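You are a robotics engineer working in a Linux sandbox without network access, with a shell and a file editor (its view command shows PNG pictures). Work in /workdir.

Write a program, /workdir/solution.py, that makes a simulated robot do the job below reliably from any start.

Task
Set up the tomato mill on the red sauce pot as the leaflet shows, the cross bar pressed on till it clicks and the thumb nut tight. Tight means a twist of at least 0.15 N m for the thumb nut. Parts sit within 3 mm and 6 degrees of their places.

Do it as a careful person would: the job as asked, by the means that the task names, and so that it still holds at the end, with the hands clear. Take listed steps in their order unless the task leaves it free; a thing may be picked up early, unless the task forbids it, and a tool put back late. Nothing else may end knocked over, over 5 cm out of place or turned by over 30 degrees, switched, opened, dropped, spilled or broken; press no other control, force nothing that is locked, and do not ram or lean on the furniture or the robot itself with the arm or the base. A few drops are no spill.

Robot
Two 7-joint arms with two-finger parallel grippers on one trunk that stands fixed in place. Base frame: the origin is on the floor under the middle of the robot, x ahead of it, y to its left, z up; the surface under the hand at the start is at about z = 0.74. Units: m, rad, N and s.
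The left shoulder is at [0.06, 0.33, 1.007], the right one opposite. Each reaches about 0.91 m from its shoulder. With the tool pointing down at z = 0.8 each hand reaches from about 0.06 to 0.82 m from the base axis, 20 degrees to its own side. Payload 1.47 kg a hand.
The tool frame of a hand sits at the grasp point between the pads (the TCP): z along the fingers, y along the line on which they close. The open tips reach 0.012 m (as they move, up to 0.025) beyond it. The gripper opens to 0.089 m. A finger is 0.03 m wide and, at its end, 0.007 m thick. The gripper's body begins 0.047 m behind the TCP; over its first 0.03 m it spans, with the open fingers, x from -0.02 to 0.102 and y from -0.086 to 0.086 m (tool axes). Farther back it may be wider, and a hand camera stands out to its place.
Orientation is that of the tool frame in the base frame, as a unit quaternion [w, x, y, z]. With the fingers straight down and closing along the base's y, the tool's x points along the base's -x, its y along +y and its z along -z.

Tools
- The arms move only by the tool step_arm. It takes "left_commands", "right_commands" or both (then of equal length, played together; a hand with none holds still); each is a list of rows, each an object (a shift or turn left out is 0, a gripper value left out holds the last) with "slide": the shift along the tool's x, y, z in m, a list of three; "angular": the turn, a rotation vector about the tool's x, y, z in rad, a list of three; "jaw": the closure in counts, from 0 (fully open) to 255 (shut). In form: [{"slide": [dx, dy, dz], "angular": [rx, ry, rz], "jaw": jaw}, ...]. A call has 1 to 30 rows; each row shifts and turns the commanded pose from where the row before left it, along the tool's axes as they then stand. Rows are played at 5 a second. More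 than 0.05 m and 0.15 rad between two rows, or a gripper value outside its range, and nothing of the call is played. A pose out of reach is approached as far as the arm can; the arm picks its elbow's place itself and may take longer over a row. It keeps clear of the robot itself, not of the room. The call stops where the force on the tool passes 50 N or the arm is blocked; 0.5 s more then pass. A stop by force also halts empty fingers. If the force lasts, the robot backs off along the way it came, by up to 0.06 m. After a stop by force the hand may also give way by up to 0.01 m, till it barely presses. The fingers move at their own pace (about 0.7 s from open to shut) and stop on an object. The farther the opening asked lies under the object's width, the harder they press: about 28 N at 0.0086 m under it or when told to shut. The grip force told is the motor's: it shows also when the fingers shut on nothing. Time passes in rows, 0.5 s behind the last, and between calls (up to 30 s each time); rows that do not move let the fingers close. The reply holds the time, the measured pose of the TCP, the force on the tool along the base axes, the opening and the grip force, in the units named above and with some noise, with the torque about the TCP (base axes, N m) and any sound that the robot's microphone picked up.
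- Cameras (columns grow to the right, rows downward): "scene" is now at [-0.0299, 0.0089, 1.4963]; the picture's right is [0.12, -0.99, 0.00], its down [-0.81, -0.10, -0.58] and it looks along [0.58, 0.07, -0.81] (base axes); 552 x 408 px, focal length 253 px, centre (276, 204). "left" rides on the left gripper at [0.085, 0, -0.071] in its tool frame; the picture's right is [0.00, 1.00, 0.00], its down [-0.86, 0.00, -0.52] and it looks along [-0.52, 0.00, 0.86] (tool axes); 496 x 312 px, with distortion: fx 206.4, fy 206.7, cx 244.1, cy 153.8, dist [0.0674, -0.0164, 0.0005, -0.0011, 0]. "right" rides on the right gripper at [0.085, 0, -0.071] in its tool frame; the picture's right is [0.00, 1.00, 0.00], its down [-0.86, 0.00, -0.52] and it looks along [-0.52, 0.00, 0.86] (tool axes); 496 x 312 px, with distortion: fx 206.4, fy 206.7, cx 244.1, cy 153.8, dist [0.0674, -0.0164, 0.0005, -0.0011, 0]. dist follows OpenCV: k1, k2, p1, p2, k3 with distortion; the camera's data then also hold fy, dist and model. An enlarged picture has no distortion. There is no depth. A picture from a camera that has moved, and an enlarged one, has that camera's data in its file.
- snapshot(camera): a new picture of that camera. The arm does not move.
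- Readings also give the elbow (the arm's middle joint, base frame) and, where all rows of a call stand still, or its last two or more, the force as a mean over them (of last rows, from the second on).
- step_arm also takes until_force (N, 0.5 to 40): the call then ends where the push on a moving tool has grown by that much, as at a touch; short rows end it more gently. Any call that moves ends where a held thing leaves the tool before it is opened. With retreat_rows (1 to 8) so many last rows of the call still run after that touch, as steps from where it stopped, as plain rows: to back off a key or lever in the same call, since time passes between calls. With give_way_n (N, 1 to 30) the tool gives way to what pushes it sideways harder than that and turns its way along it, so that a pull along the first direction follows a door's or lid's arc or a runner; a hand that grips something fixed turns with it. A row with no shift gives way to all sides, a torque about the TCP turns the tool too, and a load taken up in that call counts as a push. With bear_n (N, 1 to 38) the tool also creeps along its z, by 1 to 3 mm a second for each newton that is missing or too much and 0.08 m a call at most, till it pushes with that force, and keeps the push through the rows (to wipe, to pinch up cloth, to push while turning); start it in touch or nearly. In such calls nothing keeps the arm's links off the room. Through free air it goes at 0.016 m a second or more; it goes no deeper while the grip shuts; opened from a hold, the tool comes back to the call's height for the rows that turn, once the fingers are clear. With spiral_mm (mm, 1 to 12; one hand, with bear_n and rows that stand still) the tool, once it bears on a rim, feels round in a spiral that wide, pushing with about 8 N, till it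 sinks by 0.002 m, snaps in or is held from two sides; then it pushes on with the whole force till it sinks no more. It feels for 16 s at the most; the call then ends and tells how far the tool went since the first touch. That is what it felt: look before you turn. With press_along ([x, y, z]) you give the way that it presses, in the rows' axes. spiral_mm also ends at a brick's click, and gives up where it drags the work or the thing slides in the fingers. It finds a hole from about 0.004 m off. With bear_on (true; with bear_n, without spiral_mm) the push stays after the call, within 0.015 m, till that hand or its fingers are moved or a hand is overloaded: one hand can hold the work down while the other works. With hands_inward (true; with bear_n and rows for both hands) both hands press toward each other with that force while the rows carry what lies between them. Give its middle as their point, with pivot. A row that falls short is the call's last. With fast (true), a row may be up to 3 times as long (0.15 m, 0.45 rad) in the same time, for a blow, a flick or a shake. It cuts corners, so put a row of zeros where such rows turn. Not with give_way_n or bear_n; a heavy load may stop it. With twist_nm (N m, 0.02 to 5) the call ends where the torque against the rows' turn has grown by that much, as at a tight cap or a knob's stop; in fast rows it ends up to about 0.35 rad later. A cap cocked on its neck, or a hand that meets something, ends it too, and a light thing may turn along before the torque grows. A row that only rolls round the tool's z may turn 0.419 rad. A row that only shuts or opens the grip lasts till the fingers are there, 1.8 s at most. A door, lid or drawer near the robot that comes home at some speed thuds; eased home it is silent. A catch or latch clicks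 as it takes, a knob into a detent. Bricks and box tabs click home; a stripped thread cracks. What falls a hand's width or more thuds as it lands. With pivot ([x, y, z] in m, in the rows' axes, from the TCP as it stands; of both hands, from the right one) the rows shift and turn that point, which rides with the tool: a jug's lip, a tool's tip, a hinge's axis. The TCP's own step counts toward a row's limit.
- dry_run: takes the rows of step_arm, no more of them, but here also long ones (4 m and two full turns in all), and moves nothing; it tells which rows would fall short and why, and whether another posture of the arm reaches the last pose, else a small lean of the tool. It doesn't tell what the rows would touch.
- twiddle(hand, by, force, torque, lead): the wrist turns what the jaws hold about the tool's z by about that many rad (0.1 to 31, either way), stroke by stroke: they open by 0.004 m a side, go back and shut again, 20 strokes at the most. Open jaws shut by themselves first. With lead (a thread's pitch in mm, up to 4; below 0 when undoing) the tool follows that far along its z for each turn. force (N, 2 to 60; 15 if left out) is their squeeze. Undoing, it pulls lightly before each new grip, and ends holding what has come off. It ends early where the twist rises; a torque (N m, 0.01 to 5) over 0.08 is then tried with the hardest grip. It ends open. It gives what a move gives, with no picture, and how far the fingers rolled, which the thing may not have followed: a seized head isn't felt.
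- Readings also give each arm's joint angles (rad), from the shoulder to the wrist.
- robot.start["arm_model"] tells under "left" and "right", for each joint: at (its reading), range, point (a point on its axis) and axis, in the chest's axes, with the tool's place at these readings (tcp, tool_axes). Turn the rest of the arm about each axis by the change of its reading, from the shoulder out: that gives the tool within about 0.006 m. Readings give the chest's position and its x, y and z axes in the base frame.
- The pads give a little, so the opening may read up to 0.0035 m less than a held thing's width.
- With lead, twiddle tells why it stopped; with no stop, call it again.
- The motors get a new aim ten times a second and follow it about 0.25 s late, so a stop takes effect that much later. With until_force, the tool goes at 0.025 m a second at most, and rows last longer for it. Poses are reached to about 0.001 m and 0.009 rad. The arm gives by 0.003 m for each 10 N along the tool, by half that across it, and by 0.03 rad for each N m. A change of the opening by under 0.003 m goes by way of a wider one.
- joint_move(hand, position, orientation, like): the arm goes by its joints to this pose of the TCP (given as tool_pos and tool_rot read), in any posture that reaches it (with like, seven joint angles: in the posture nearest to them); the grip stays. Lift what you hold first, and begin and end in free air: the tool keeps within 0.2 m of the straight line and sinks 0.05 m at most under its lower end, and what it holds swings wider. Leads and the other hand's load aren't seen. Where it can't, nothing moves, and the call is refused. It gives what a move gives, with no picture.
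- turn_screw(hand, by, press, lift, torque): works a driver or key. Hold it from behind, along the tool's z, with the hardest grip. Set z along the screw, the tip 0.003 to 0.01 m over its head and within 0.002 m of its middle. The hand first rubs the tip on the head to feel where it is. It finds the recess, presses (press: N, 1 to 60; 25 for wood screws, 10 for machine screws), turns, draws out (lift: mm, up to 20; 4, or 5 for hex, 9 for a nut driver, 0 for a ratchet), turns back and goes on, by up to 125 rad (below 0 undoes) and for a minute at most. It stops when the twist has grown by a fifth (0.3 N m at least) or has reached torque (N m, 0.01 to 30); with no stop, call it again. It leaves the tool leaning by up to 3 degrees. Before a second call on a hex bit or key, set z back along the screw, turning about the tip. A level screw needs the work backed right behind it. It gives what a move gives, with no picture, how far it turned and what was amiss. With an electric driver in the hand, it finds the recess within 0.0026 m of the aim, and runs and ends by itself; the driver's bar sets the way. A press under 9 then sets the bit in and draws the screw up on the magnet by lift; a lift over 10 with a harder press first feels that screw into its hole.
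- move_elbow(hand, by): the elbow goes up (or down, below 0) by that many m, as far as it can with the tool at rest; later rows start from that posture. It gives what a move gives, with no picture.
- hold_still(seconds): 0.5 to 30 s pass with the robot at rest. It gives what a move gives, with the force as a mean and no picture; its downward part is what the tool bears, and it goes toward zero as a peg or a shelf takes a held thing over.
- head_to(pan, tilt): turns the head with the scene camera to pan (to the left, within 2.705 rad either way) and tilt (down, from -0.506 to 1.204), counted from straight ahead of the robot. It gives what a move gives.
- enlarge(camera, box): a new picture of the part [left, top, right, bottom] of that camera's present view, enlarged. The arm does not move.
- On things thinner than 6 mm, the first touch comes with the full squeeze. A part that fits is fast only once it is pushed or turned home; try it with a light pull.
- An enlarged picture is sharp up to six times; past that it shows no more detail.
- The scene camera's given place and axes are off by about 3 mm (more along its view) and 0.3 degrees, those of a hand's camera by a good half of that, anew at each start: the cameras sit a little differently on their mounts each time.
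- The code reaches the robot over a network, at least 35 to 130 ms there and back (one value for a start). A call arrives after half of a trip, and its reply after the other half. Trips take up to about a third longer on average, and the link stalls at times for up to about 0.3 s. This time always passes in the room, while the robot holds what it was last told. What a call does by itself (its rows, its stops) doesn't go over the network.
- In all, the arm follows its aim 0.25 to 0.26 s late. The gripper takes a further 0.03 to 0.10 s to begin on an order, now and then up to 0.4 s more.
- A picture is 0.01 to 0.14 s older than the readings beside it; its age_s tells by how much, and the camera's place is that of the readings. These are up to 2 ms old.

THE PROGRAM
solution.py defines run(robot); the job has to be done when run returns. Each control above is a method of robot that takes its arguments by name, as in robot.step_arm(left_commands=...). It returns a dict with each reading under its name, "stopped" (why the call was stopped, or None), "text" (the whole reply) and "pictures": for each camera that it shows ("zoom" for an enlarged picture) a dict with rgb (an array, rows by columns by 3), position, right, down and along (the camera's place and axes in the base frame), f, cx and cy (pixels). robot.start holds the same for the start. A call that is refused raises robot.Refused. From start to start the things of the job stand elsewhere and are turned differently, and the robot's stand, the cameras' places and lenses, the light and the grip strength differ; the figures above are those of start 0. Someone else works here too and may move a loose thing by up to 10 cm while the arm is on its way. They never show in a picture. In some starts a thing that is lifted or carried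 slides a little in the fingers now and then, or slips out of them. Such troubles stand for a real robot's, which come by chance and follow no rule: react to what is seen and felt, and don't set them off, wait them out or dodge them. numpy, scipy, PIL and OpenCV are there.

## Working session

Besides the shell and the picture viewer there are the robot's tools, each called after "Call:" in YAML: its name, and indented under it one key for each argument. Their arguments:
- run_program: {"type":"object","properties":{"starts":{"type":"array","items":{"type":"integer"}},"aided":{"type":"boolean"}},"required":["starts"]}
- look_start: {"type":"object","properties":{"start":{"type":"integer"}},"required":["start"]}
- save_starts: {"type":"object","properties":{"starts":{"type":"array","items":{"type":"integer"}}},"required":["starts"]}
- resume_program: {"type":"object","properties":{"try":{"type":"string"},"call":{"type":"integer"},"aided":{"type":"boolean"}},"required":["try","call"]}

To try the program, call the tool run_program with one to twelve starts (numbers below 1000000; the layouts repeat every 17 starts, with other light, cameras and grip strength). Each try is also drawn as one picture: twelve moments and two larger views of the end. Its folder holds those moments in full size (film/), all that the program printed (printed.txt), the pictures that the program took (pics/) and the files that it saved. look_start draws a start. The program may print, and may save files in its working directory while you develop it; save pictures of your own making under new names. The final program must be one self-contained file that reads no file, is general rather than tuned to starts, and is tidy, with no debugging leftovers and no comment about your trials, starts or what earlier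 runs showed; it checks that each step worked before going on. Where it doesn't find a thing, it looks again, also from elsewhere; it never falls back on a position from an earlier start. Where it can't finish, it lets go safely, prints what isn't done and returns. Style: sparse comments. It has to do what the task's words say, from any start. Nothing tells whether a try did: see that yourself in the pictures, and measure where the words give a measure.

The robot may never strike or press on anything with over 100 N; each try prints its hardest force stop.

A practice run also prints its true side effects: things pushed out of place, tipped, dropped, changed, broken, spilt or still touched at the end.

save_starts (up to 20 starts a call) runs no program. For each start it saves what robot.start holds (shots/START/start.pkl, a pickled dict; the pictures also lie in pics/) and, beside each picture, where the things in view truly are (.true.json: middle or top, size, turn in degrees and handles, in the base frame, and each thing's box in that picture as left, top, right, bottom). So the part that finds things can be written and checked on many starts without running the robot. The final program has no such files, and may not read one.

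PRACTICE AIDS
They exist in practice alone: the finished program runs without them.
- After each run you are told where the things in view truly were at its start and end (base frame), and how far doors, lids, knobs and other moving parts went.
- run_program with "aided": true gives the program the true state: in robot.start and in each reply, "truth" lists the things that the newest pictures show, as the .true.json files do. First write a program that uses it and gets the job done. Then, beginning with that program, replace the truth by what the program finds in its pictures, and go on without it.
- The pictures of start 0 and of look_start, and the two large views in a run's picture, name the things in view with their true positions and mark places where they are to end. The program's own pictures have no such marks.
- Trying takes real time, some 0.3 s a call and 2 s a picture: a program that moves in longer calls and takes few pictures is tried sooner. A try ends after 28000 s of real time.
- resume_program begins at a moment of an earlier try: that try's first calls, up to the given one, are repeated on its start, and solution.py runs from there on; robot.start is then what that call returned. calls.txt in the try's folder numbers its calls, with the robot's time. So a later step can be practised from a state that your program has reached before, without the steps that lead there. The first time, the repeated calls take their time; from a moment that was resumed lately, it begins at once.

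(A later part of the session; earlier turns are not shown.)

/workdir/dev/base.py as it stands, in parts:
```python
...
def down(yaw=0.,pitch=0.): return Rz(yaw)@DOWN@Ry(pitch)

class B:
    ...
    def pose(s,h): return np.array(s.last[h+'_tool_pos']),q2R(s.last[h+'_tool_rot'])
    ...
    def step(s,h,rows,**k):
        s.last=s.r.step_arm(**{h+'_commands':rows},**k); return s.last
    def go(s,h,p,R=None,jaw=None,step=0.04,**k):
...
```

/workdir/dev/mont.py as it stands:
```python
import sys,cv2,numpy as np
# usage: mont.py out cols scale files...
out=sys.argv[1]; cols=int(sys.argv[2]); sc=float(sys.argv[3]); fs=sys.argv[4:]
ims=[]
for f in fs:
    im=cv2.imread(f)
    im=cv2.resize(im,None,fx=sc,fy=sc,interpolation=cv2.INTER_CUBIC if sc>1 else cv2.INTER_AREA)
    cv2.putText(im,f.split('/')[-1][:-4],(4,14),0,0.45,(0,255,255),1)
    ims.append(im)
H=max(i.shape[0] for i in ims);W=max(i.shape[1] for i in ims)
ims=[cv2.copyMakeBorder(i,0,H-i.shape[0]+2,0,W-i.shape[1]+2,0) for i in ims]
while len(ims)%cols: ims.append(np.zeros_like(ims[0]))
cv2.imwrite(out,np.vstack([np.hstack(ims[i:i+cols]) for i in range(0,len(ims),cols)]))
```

View /tmp/a.png

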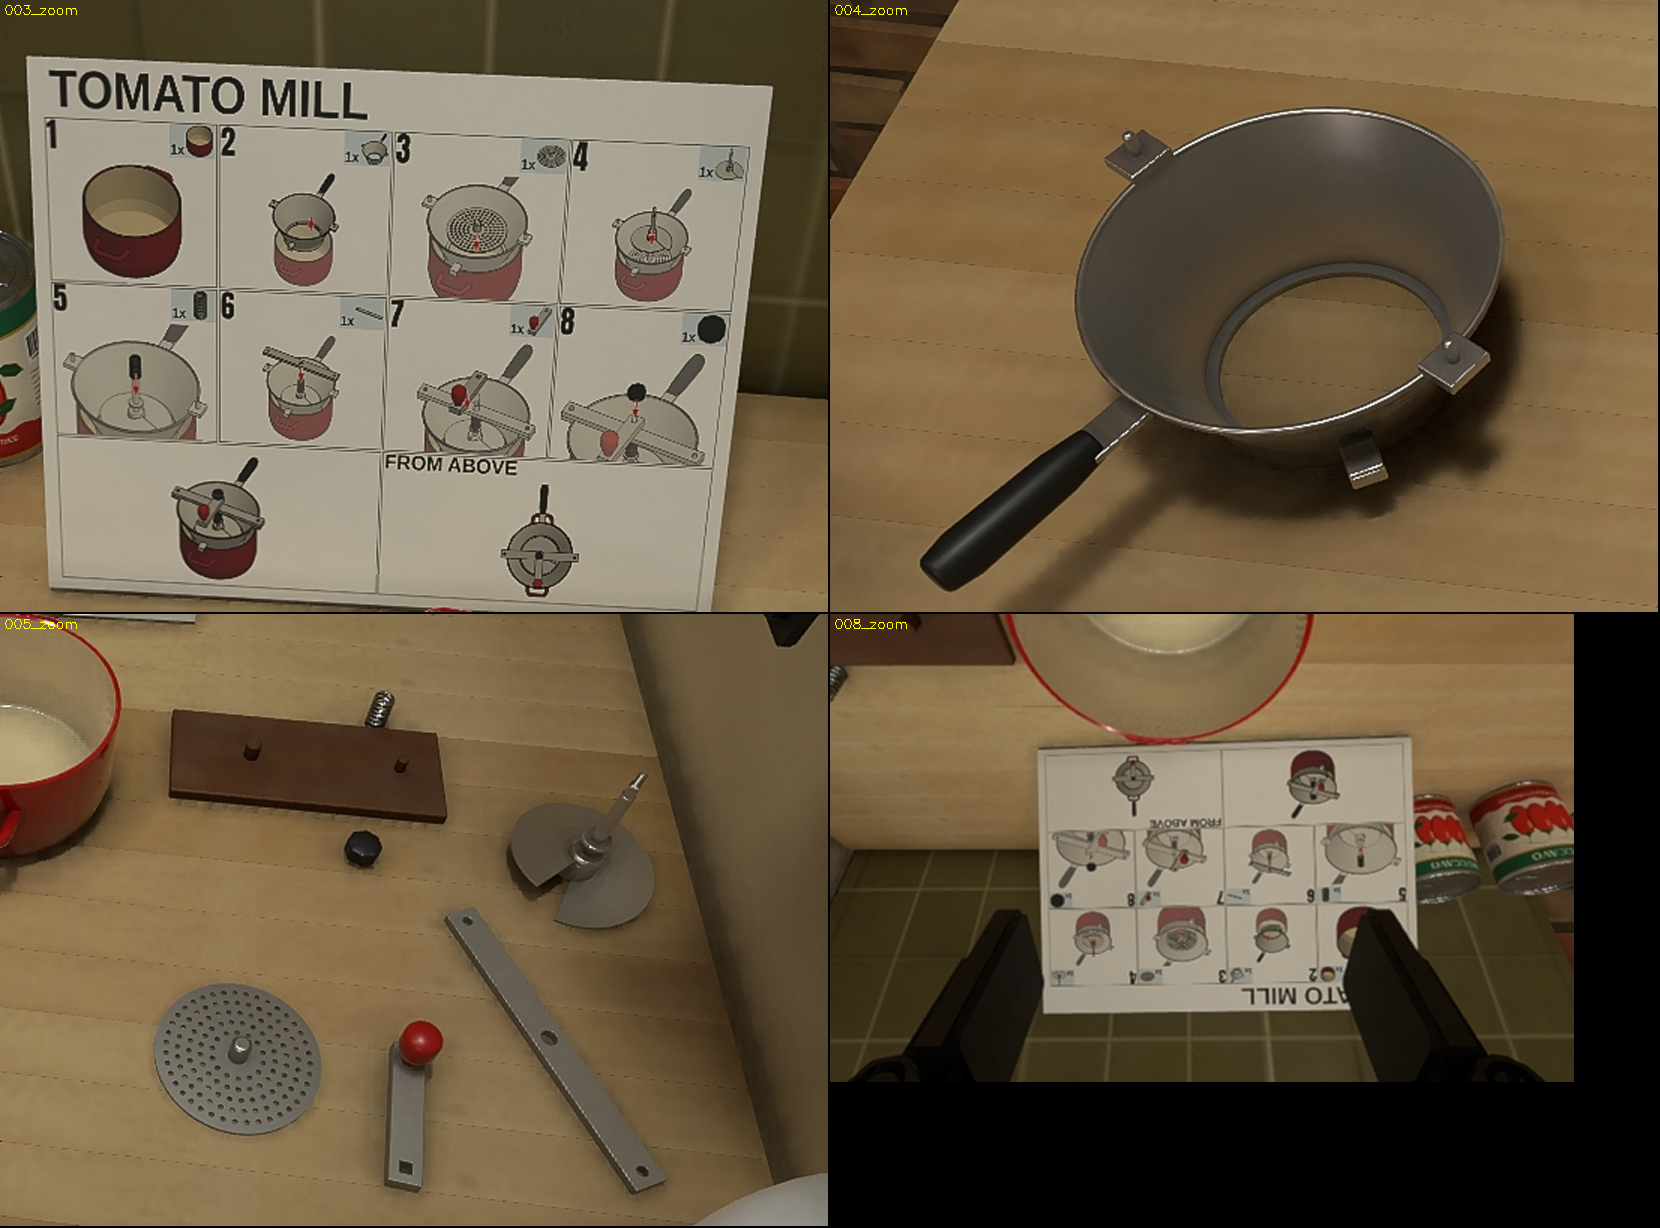

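```bash
cd /workdir; cat >> dev/base.py <<'EOF'
def project(pic,P):
    P=np.atleast_2d(np.array(P,float))-pic['position']
    x=P@pic['right']/(P@pic['along']); y=P@pic['down']/(P@pic['along'])
    if 'dist' in pic:
        k1,k2,p1,p2,k3=pic['dist']; r2=x*x+y*y; g=1+k1*r2+k2*r2*r2+k3*r2**3
        x,y=x*g+2*p1*x*y+p2*(r2+2*x*x), y*g+p1*(r2+2*y*y)+2*p2*x*y
    return np.c_[pic['f']*x+pic['cx'],pic.get('fy',pic['f'])*y+pic['cy']]
def zoom_at(b,cam,P,half):
    pic=b.r.snapshot(camera=cam)['pictures'][cam]
    u=project(pic,P)[0]; d=(np.array(P)-pic['position'])@pic['along']
    H,W=pic['rgb'].shape[:2]
    hh=half*pic['f']/d; hw=hh*W/H
    box=[int(max(0,u[0]-hw)),int(max(0,u[1]-hh)),int(min(W,u[0]+hw)),int(min(H,u[1]+hh))]
    return b.r.enlarge(camera=cam,box=box)
def cam_at(P,dist,yaw,pitch):
    R=down(yaw,pitch); along=R@np.array([-0.517,0,0.856])
    return np.array(P)-along*dist-R@np.array([0.085,0,-0.071]),R
EOF
cat dev/base.py > solution.py; cat >> solution.py <<'EOF'
def run(robot):
    b=B(robot)
    o=b.go('left',[0.66,0.12,0.98],down(0,-0.7))
    pic=robot.snapshot(camera='left')['pictures']['left']
    for z,x in ((0.96,0.91),(0.88,0.87),(0.79,0.83)):
        for y in (0.22,0.02):
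            try: zoom_at(b,'left',[x,y,z],0.06)
            except Exception as e: print(e)
    b.go('left',[0.45,0.3,1.1],down(0,0))
    T={t['name']:np.array(t['centre']) for t in robot.start['truth']}
    print(T)
    for name,half in (('mill paddle',0.075),('coil spring',0.03),('thumb nut',0.025),('sieve disc',0.06),('mill crank',0.06),('cross bar',0.1)):
        P=T[name]
        for pitch in (0.5,-0.5):
            p,R=cam_at(P,0.24,0,pitch)
            p0,R0=b.pose('right')
            b.go('right',[p0[0],p0[1],1.0]); b.go('right',[p[0],p[1],1.0],R)
            if p[2]<0.84: p[2]=0.84
            if name=='mill paddle' and p[2]<0.9: p[2]=0.9
            o=b.go('right',p,R); o=b.go('right',p,R)
            zoom_at(b,'right',P,half)
EOF
```

```text
(no output)
```

Call:
run_program:
  starts: [0]
  aided: true

```text
start 0: the program ran to its end; ended at 73 s after 87 calls; force stops 0; side effects: none; picture: runs/003_start0/film.png
truly, at the start (base frame, m): sauce pot middle [0.592, 0.064, 0.79], turned -6.0 degrees; mill bowl middle [0.451, 0.381, 0.788], turned 61.0 degrees; sieve disc middle [0.363, -0.13, 0.751], turned 104.0 degrees; mill paddle middle [0.557, -0.391, 0.8], turned 154.0 degrees; coil spring middle [0.693, -0.247, 0.757], turned 87.0 degrees; mill crank middle [0.332, -0.242, 0.765], turned -6.0 degrees; cross bar middle [0.402, -0.346, 0.744], turned 26.0 degrees; thumb nut middle [0.551, -0.226, 0.75], turned 13.0 degrees
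truly, at the end (base frame, m): sauce pot middle [0.592, 0.064, 0.79], turned -6.0 degrees; mill bowl middle [0.451, 0.381, 0.788], turned 61.0 degrees; sieve disc middle [0.363, -0.13, 0.751], turned 104.0 degrees; mill paddle middle [0.557, -0.391, 0.8], turned 154.0 degrees; coil spring middle [0.693, -0.247, 0.757], turned 87.0 degrees; mill crank middle [0.332, -0.242, 0.765], turned -6.0 degrees; cross bar middle [0.402, -0.346, 0.744], turned 26.0 degrees; thumb nut middle [0.551, -0.226, 0.75], turned 13.0 degrees; drying board middle [0.635, -0.185, 0.754], turned -90.0 degrees
{'sauce pot': array([0.592, 0.064, 0.79 ]), 'mill bowl': array([0.451, 0.381, 0.788]), 'sieve disc': array([ 0.363, -0.13 ,  0.751]), 'mill paddle': array([ 0.557, -0.391,  0.8  ]), 'coil spring': array([ 0.693, -0.247,  0.757]), 'mill crank': array([ 0.332, -0.242,  0.765]), 'cross bar': array([ 0.402, -0.346,  0.744]), 'thumb nut': array([ 0.551, -0.226,  0.75 ])}
```

```bash
cd /workdir; P=runs/003_start0/pics; Z=($(ls $P/*zoom.png)); echo ${#Z[@]}; python3 dev/mont.py /tmp/a.png 2 1.6 ${Z[@]:0:6};  python3 -c "
import cv2;im=cv2.imread('/tmp/a.png');cv2.imwrite('/tmp/a.png',im[::-1,::-1])"; python3 dev/mont.py /tmp/b.png 3 1.1 ${Z[@]:6:12}
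```

```text
18
```

View /tmp/a.png

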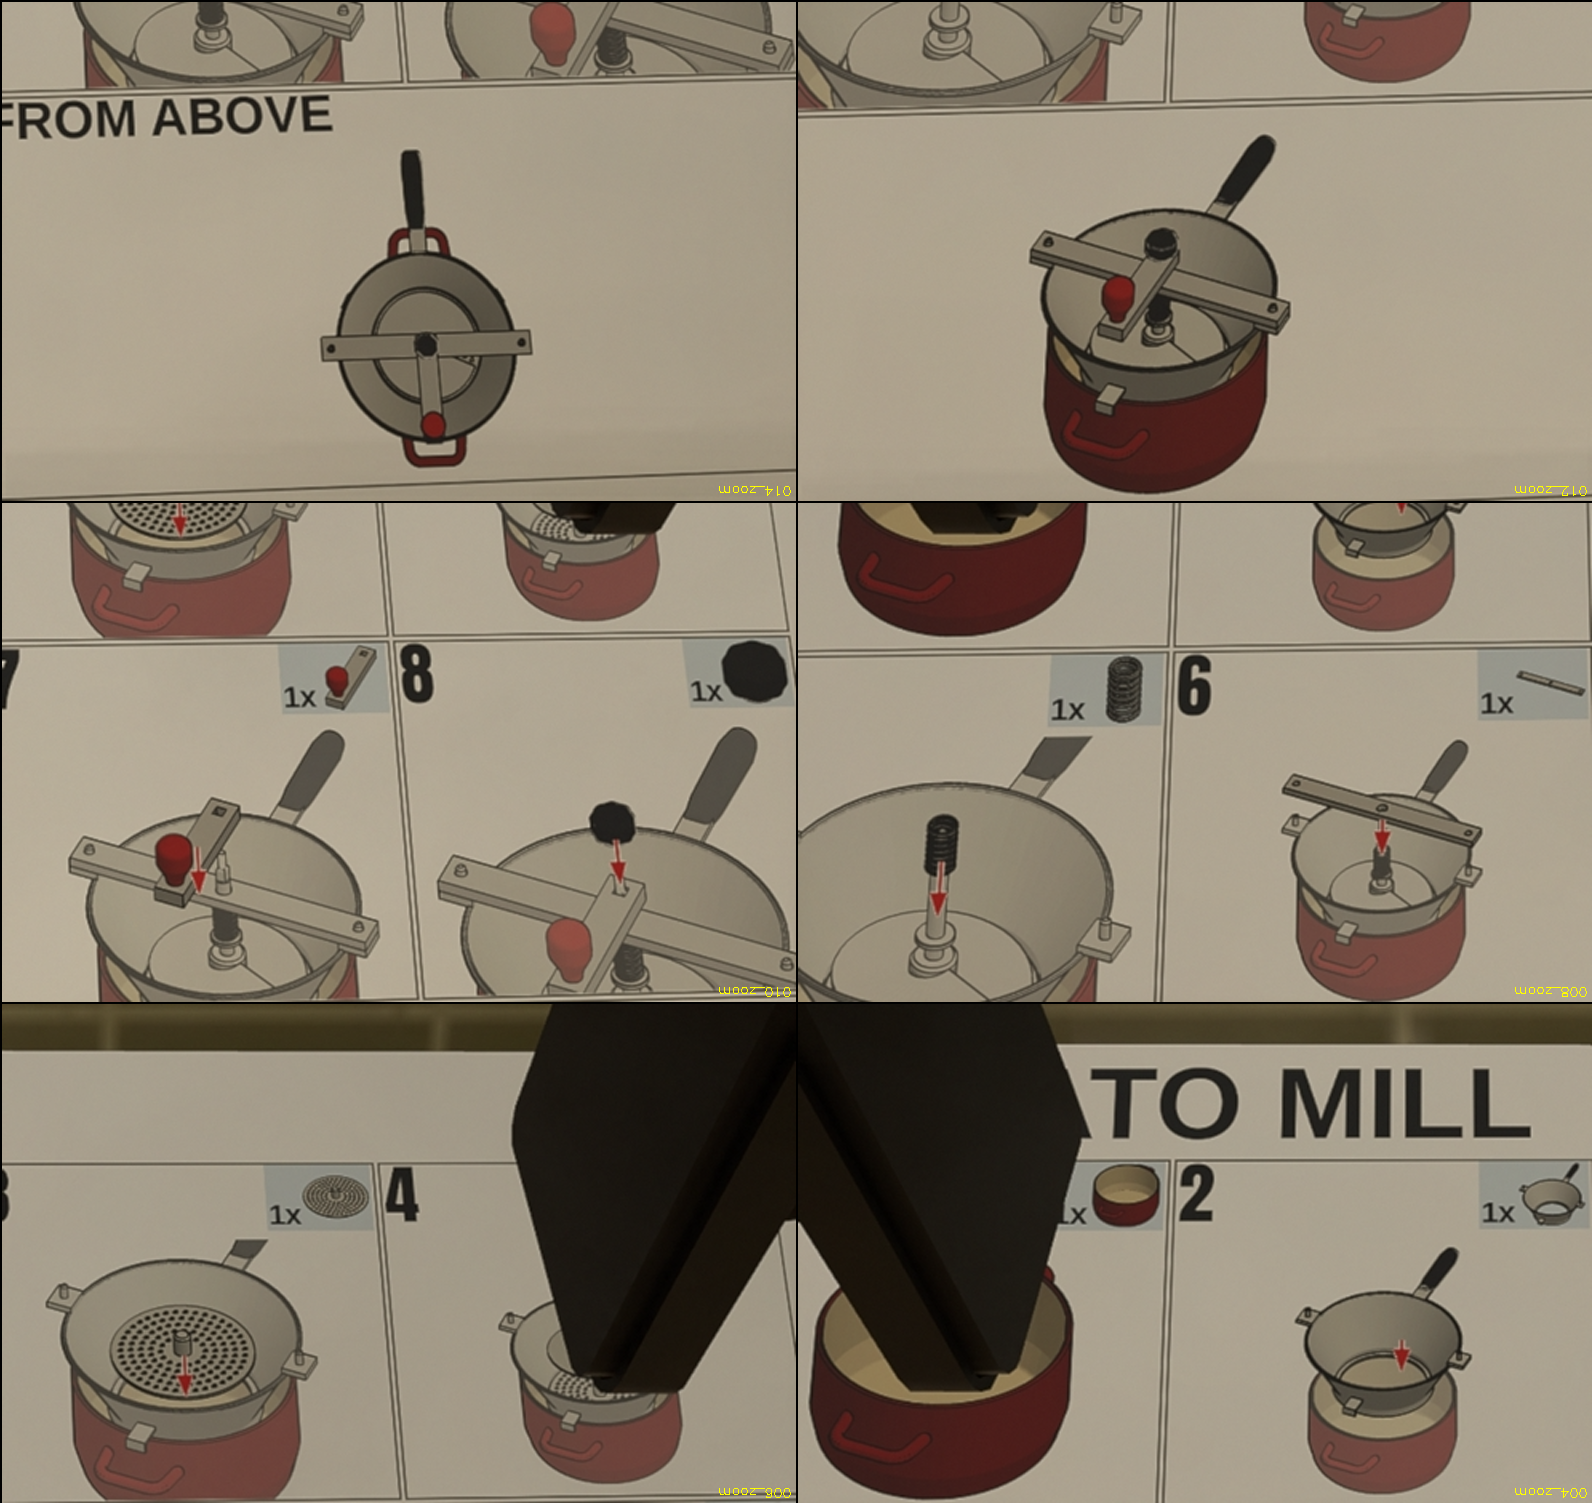

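View /tmp/b.png

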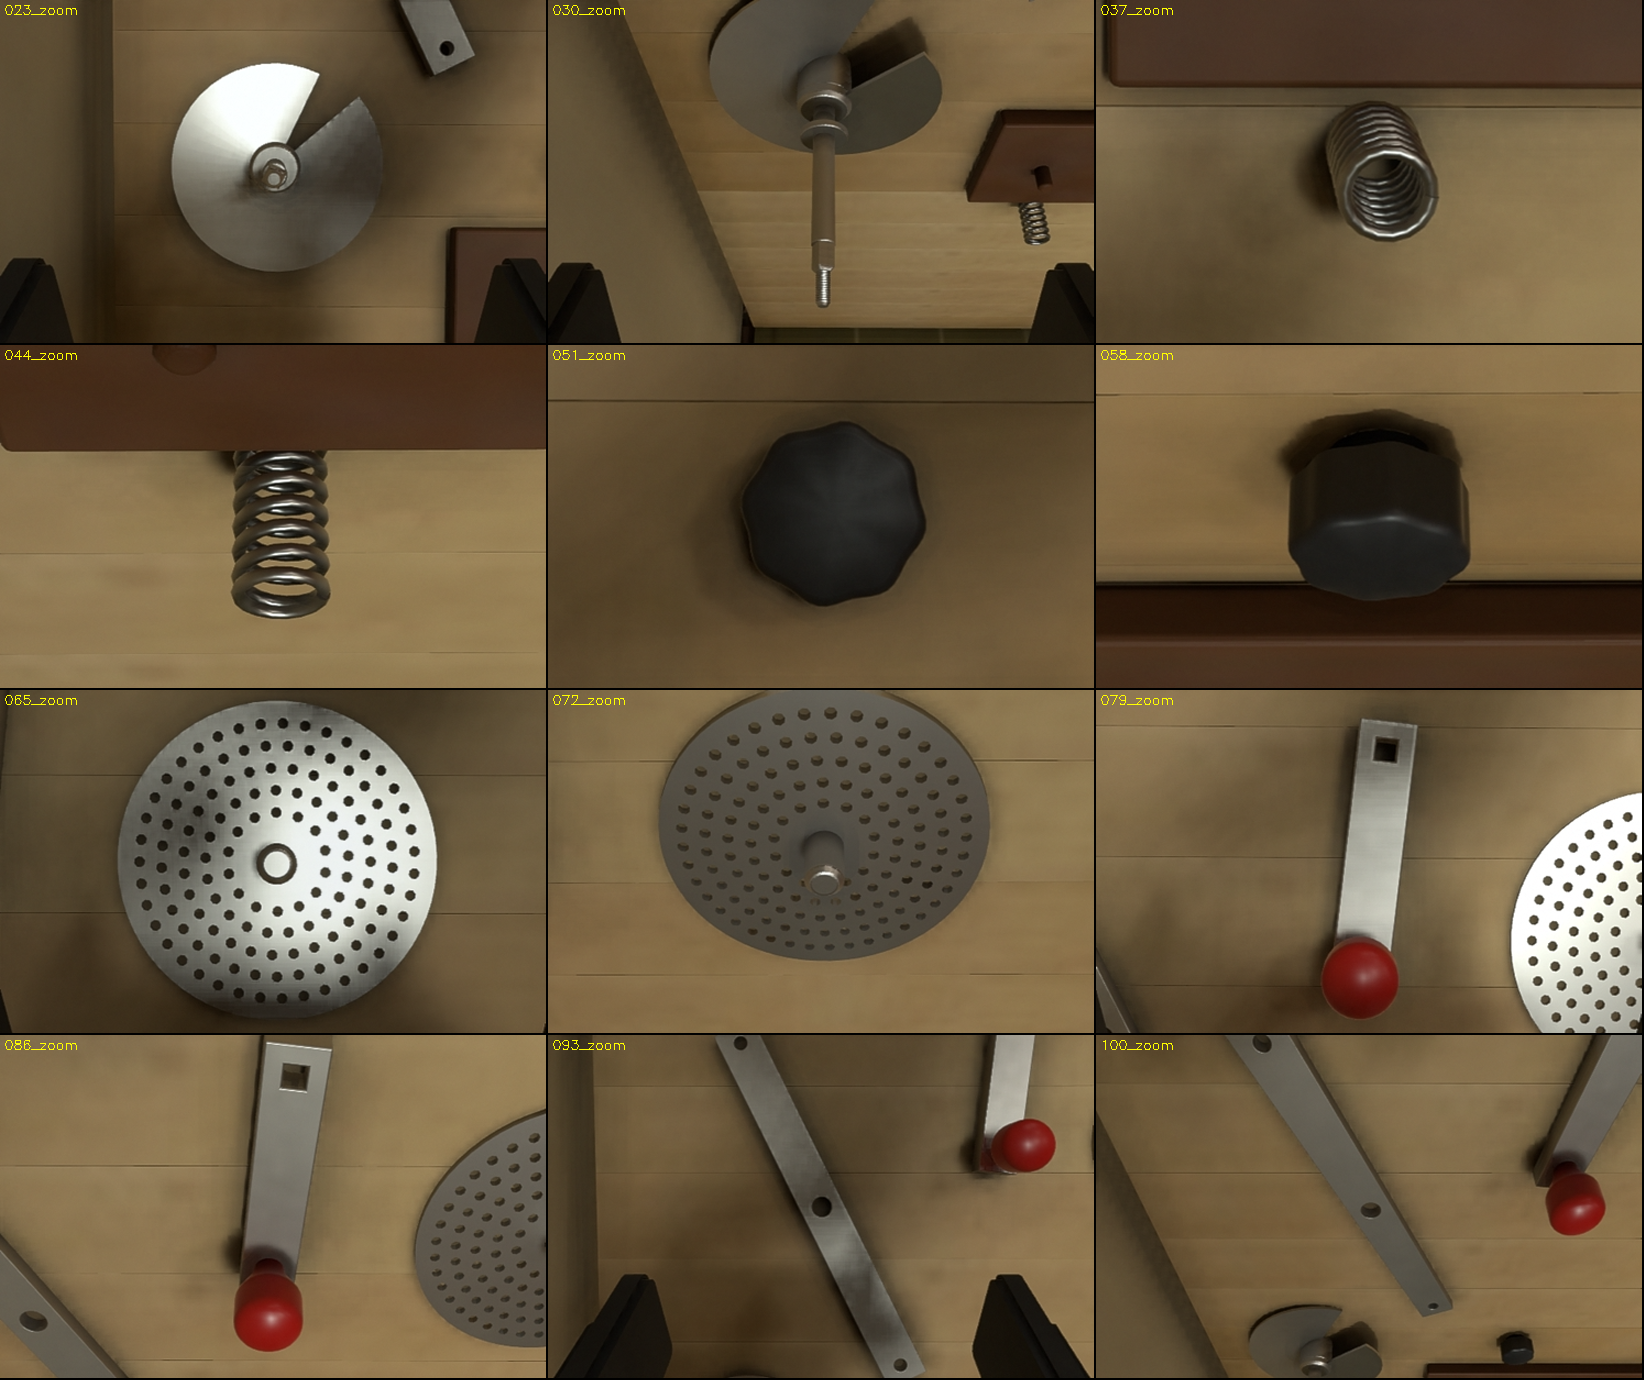

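```bash
cd /workdir; cat >> dev/base.py <<'EOF'
CAM_T=np.array([0.085,0,-0.071])
def nominal(b,h):
    p,R=b.pose(h); s=b.r.start['pictures'][h]
    a=np.radians(31.13)
    d=dict(s); d.pop('rgb')
    d.update(position=p+R@CAM_T,right=R[:,1],down=R@np.array([-np.cos(a),0,-np.sin(a)]),along=R@np.array([-np.sin(a),0,np.cos(a)]))
    return d
def zoom2(b,h,P,half):
    pic=nominal(b,h)
    u=project(pic,P)[0]; d=(np.array(P)-pic['position'])@pic['along']
    H,W=312,496
    hh=half*pic['f']/d; hw=hh*W/H
    box=[int(max(0,u[0]-hw)),int(max(0,u[1]-hh)),int(min(W,u[0]+hw)),int(min(H,u[1]+hh))]
    return b.r.enlarge(camera=h,box=box)
def path(b,h,p1,yaw0,yaw1,pitch0,pitch1,still=3):
    p0,R0=b.pose(h); p1=np.array(p1,float)
    n=max(1,int(np.ceil(max(np.linalg.norm(p1-p0)/0.045,np.hypot(yaw1-yaw0,pitch1-pitch0)/0.13))))
    rows=[];p,R=p0,R0
    for i in range(1,n+1):
        t=i/n; pn=p0+(p1-p0)*t; Rn=down(yaw0+(yaw1-yaw0)*t,pitch0+(pitch1-pitch0)*t)
        rows+=b.rows(p,R,pn,Rn,0.049,0.149); p,R=pn,Rn
    rows+=[{}]*still
    for i in range(0,len(rows),30): o=b.step(h,rows[i:i+30])
    pm,Rm=b.pose(h)
    print(h,'err mm',np.round((pm-p1)*1000,1),'mrad',np.round(Rot.from_matrix(Rm@R.T).as_rotvec()*1000,1),o[h+'_joint angles'],o['stopped'],[l for l in o['text'].split('\n') if 'reach' in l])
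    return o
EOF
cat dev/base.py > solution.py; cat >> solution.py <<'EOF'
def run(robot):
    import time
    b=B(robot); log=[]
    T={t['name']:np.array(t['centre']) for t in robot.start['truth']}
    def shot(h,P,half,tag):
        o=zoom2(b,h,P,half); log.append((tag,h,b.last,o['pictures']['zoom']))
    # settle behaviour
    o=path(b,'left',[0.4,0.3,1.05],0,0,0,0,still=0)
    for k in range(4):
        o=b.step('left',[{}]); print(o['left_tool_pos'],o['left_tool_rot'])
    o=b.last=robot.hold_still(seconds=2); print(o['left_tool_pos'],o['left_tool_rot'])
    for k in range(4):
        o=b.step('left',[{'slide':[0.0003,0,0]},{}]); print(o['left_tool_pos'],o['left_tool_rot'])
    yaw,pitch=0,0
    C=np.array([0.477,0.366,0.8])
    for y2,p2,d in ((0,0,0.3),(0,-0.6,0.3),(1.0,-0.6,0.3),(1.57,0,0.3),(2.6,0.5,0.3),(3.14,0.0,0.3),(4.2,-0.4,0.3)):
        p,R=cam_at(C,d,y2,p2); path(b,'left',p,yaw,y2,pitch,p2); yaw,pitch=y2,p2
        shot('left',C,0.125,'bowl')
    C=T['sauce pot']+[0,0,0.03]
    for y2,p2,d in ((3.14,0.3,0.28),(1.57,0,0.28),(1.57,-0.6,0.28),(0,-0.5,0.28),(0,0,0.28)):
        p,R=cam_at(C,d,y2,p2); path(b,'left',p,yaw,y2,pitch,p2); yaw,pitch=y2,p2
        shot('left',C,0.11,'pot')
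    path(b,'left',[0.4,0.4,1.05],0,0,0,0)
    yaw,pitch=0,0
    C=T['sieve disc']
    for y2,p2,d in ((0,0,0.2),(0,-0.4,0.2),(0,0.4,0.25),(-1.57,0,0.2),(-1.57,0,0.3),(-3.14,0,0.2),(-3.14,0.5,0.22),(-4.5,0,0.2)):
        p,R=cam_at(C,d,y2,p2); path(b,'right',p,yaw,y2,pitch,p2); yaw,pitch=y2,p2
        shot('right',C,0.065,'disc')
    for jaw in (0,128,200,255):
        o=b.step('right',[{'jaw':jaw},{},{}]); print(jaw,o['right_finger_gap'],o['right_grasp_force'])
        o=robot.enlarge(camera='right',box=[120,156,368,312]); log.append(('fingers%d'%jaw,'right',b.last,o['pictures']['zoom']))
        o=robot.enlarge(camera='scene',box=[280,130,400,260]); log.append(('sfingers%d'%jaw,'scene',b.last,o['pictures']['zoom']))
    pickle.dump(log,open('log.pkl','wb'))
EOF
```

```text
(no output)
```

Call:
run_program:
  starts: [0]
  aided: true

```text
start 0: the program ran to its end; ended at 65 s after 64 calls; force stops 0; side effects: none; picture: runs/004_start0/film.png
truly, at the start (base frame, m): sauce pot middle [0.592, 0.064, 0.79], turned -6.0 degrees; mill bowl middle [0.451, 0.381, 0.788], turned 61.0 degrees; sieve disc middle [0.363, -0.13, 0.751], turned 104.0 degrees; mill paddle middle [0.557, -0.391, 0.8], turned 154.0 degrees; coil spring middle [0.693, -0.247, 0.757], turned 87.0 degrees; mill crank middle [0.332, -0.242, 0.765], turned -6.0 degrees; cross bar middle [0.402, -0.346, 0.744], turned 26.0 degrees; thumb nut middle [0.551, -0.226, 0.75], turned 13.0 degrees
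truly, at the end (base frame, m): sauce pot middle [0.592, 0.064, 0.79], turned -6.0 degrees; mill bowl middle [0.451, 0.381, 0.788], turned 61.0 degrees; sieve disc middle [0.363, -0.13, 0.751], turned 104.0 degrees; mill paddle middle [0.557, -0.391, 0.8], turned 154.0 degrees; coil spring middle [0.693, -0.247, 0.757], turned 87.0 degrees; mill crank middle [0.332, -0.242, 0.765], turned -6.0 degrees; cross bar middle [0.402, -0.346, 0.744], turned 26.0 degrees; thumb nut middle [0.551, -0.226, 0.75], turned 13.0 degrees; drying board middle [0.635, -0.185, 0.754], turned -90.0 degrees
-0.627] None []
left err mm [ 0.2 75.9 59.4] mrad [-559.    -5.8   -4.1] [3.06, -0.995, -1.765, 1.115, -1.002, 1.696, -0.572] None ['left hand out of reach, approached as far as the arm can: row 1 (row 1: joint 1 at its end (1 is at the shoulder); short by 0.014 m and 0.07 rad)']
left err mm [133.3 -66.7  45. ] mrad [-349.1  341.6 1538.9] [3.063, -1.121, -1.569, 1.086, -1.203, 1.826, -0.531] None ['left hand out of reach, approached as far as the arm can: row 1 (row 1: joint 1 at its end (1 is at the shoulder); short by 0.003 m and 0.122 rad)']
left err mm [ 0.8 -0.6  0. ] mrad [-2.  4.  0.] [2.649, -1.197, -1.307, 1.592, -1.176, 1.806, -1.944] None []
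left err mm [-2.8  0.9 -2. ] mrad [ 0. -6.  0.] [1.681, -1.492, -0.778, 2.117, -1.019, 2.168, -2.278] None []
right err mm [-0.7  1.4  1. ] mrad [0. 0. 0.] [-0.742, -0.876, 1.312, 2.559, 0.963, 1.131, 3.028] None []
right err mm [10.7 -0.3  4.3] mrad [  2.8 111.1  -3.5] [-0.417, -1.213, 1.347, 2.8, 1.265, 1.021, 3.063] None ["right hand out of reach, approached as far as the arm can: row 4 (row 4: the arm would meet the robot's body; short by 0.01 m and 0.105 rad)"]
right err mm [ 0.4 -1.3 -1. ] mrad [-0.8 -1.3  6.3] [-1.323, -0.84, 1.497, 2.089, 0.805, 1.674, 2.948] None []
right err mm [ 10.8 -13.3  32.9] mrad [ 247.4  152.2 1077.3] [-1.63, -2.021, 0.932, 2.215, 1.574, 2.611, 3.063] None ['right hand out of reach, approached as far as the arm can: row 5 (row 5: joint 2, 7 at its end (1 is at the shoulder); short by 0.005 m and 0.122 rad)']
right err mm [ 11.4 -66.4 -52.2] mrad [ 251.8  153.6 1075.1] [-1.634, -2.018, 0.934, 2.215, 1.569, 2.611, 3.058] None ['right hand out of reach, approached as far as the arm can: row 1 (row 1: joint 2, 7 at its end (1 is at the shoulder); short by 0.006 m and 0.14 rad)']
right err mm [-8.   2.6 34.3] mrad [ 366.4  -81.7 2624.2] [-1.632, -2.019, 0.929, 2.215, 1.56, 2.611, 3.061] None ['right hand out of reach, approached as far as the arm can: row 1 (row 1: joint 2, 7 at its end (1 is at the shoulder); short by 0.001 m and 0.14 rad)']
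right err mm [41.4  1.6 17.9] mrad [-291.6   84.6 2631.9] [-1.634, -2.019, 0.929, 2.217, 1.559, 2.609, 3.058] None ['right hand out of reach, approached as far as the arm can: row 1 (row 1: joint 2, 7 at its end (1 is at the shoulder); short by 0.001 m and 0.14 rad)']
right err mm [ 5.5 19.6 34.5] mrad [ -216.7   271.8 -2261.3] [-1.632, -2.019, 0.929, 2.218, 1.555, 2.611, 3.058] None []
0 0.0888 0.0
128 0.0443 0.0
200 0.019 0.0
255 0.0 22.8
```

```bash
cd /workdir; R=$(ls -d runs/* | tail -1); ls $R; cat $R/printed.txt;  P=$R/pics; Z=($(ls $P/*zoom.png)); echo ${#Z[@]}; python3 dev/mont.py /tmp/a.png 3 1.1 ${Z[@]:0:12};  python3 dev/mont.py /tmp/b.png 4 0.8 ${Z[@]:12:16}
```

```text
calls.txt
film
film.png
log.pkl
pics
printed.txt
solution.py
left err mm [-2.   0.2 -0.4] mrad [0. 0. 0.] [0.374, -0.492, -0.227, 2.255, -0.108, 1.368, -2.946] None []
[0.398, 0.3002, 1.0496] [0.0, 0.0, 1.0, 0.0]
[0.398, 0.3002, 1.0495] [0.0, 0.0, 1.0, 0.0]
[0.398, 0.3002, 1.0495] [0.0, 0.0, 1.0, 0.0]
[0.398, 0.3002, 1.0495] [0.0, 0.0, 1.0, 0.0]
[0.398, 0.3002, 1.0495] [0.0, 0.0, 1.0, 0.0]
[0.398, 0.3002, 1.0495] [0.0, 0.0, 1.0, 0.0]
[0.3979, 0.3002, 1.0495] [0.0, 0.0, 1.0, 0.0]
[0.398, 0.3002, 1.0495] [0.0, 0.0, 1.0, 0.0]
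[0.398, 0.2991, 1.0496] [0.0, 0.0, 1.0, 0.0]
left err mm [-0.4  0.1 -0.1] mrad [0. 0. 0.] [0.386, -0.471, -0.424, 2.395, -0.202, 1.189, -3.061] None []
left err mm [7.7 0.5 6.1] mrad [-3.2 40.7 -3.1] [0.41, -1.712, -0.871, 3.161, -1.101, 1.19, -2.69] None ['left hand out of reach, approached as far as the arm can: row 5 (row 5: joint 4 at its end (1 is at the shoulder); short by 0.008 m and 0.052 rad)']
left err mm [ 0.7  0.2 -1.1] mrad [-0.9  2.9 -0. ] [1.616, -0.525, -0.89, 2.564, -1.012, 1.344, -0.843] None []
left err mm [ 0.6  1.4 -0.7] mrad [ 2.8 -0.   3.6] [1.55, -0.7, -1.19, 2.138, -0.661, 1.361, -0.946] None []
left err mm [-1.6 -0.6  0.8] mrad [ 0.6  4.8 -3.9] [0.862, -0.991, -0.983, 2.546, -0.677, 0.892, -0.229] None []
left err mm [ 1.7 -0.1  0. ] mrad [ 2.  -6.   5.6] [1.799, -0.204, -1.787, 1.922, -0.218, 1.178, 0.094] None []
left err mm [1.1 0.3 0.2] mrad [-3.1  1.2 -4.1] [2.021, -0.59, -2.215, 1.546, -0.166, 1.503, 0.873] None []
left err mm [-0.6  1.9 -0.6] mrad [4.  4.9 2.2] [2.697, -0.463, -1.995, 1.712, -0.686, 1.065, 0.901] None []
left err mm [ 0.5 -2.   0.7] mrad [-0.  -2.8 -0.6] [3.025, -0.883, -1.901, 1.178, -0.822, 1.58, -0.627] None []
left err mm [ 0.2 75.9 59.4] mrad [-559.    -5.8   -4.1] [3.06, -0.995, -1.765, 1.115, -1.002, 1.696, -0.572] None ['left hand out of reach, approached as far as the arm can: row 1 (row 1: joint 1 at its end (1 is at the shoulder); short by 0.014 m and 0.07 rad)']
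left err mm [133.3 -66.7  45. ] mrad [-349.1  341.6 1538.9] [3.063, -1.121, -1.569, 1.086, -1.203, 1.826, -0.531] None ['left hand out of reach, approached as far as the arm can: row 1 (row 1: joint 1 at its end (1 is at the shoulder); short by 0.003 m and 0.122 rad)']
left err mm [ 0.8 -0.6  0. ] mrad [-2.  4.  0.] [2.649, -1.197, -1.307, 1.592, -1.176, 1.806, -1.944] None []
left err mm [-2.8  0.9 -2. ] mrad [ 0. -6.  0.] [1.681, -1.492, -0.778, 2.117, -1.019, 2.168, -2.278] None []
right err mm [-0.7  1.4  1. ] mrad [0. 0. 0.] [-0.742, -0.876, 1.312, 2.559, 0.963, 1.131, 3.028] None []
right err mm [10.7 -0.3  4.3] mrad [  2.8 111.1  -3.5] [-0.417, -1.213, 1.347, 2.8, 1.265, 1.021, 3.063] None ["right hand out of reach, approached as far as the arm can: row 4 (row 4: the arm would meet the robot's body; short by 0.01 m and 0.105 rad)"]
right err mm [ 0.4 -1.3 -1. ] mrad [-0.8 -1.3  6.3] [-1.323, -0.84, 1.497, 2.089, 0.805, 1.674, 2.948] None []
right err mm [ 10.8 -13.3  32.9] mrad [ 247.4  152.2 1077.3] [-1.63, -2.021, 0.932, 2.215, 1.574, 2.611, 3.063] None ['right hand out of reach, approached as far as the arm can: row 5 (row 5: joint 2, 7 at its end (1 is at the shoulder); short by 0.005 m and 0.122 rad)']
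right err mm [ 11.4 -66.4 -52.2] mrad [ 251.8  153.6 1075.1] [-1.634, -2.018, 0.934, 2.215, 1.569, 2.611, 3.058] None ['right hand out of reach, approached as far as the arm can: row 1 (row 1: joint 2, 7 at its end (1 is at the shoulder); short by 0.006 m and 0.14 rad)']
right err mm [-8.   2.6 34.3] mrad [ 366.4  -81.7 2624.2] [-1.632, -2.019, 0.929, 2.215, 1.56, 2.611, 3.061] None ['right hand out of reach, approached as far as the arm can: row 1 (row 1: joint 2, 7 at its end (1 is at the shoulder); short by 0.001 m and 0.14 rad)']
right err mm [41.4  1.6 17.9] mrad [-291.6   84.6 2631.9] [-1.634, -2.019, 0.929, 2.217, 1.559, 2.609, 3.058] None ['right hand out of reach, approached as far as the arm can: row 1 (row 1: joint 2, 7 at its end (1 is at the shoulder); short by 0.001 m and 0.14 rad)']
right err mm [ 5.5 19.6 34.5] mrad [ -216.7   271.8 -2261.3] [-1.632, -2.019, 0.929, 2.218, 1.555, 2.611, 3.058] None []
0 0.0888 0.0
128 0.0443 0.0
200 0.019 0.0
255 0.0 22.8
28
```

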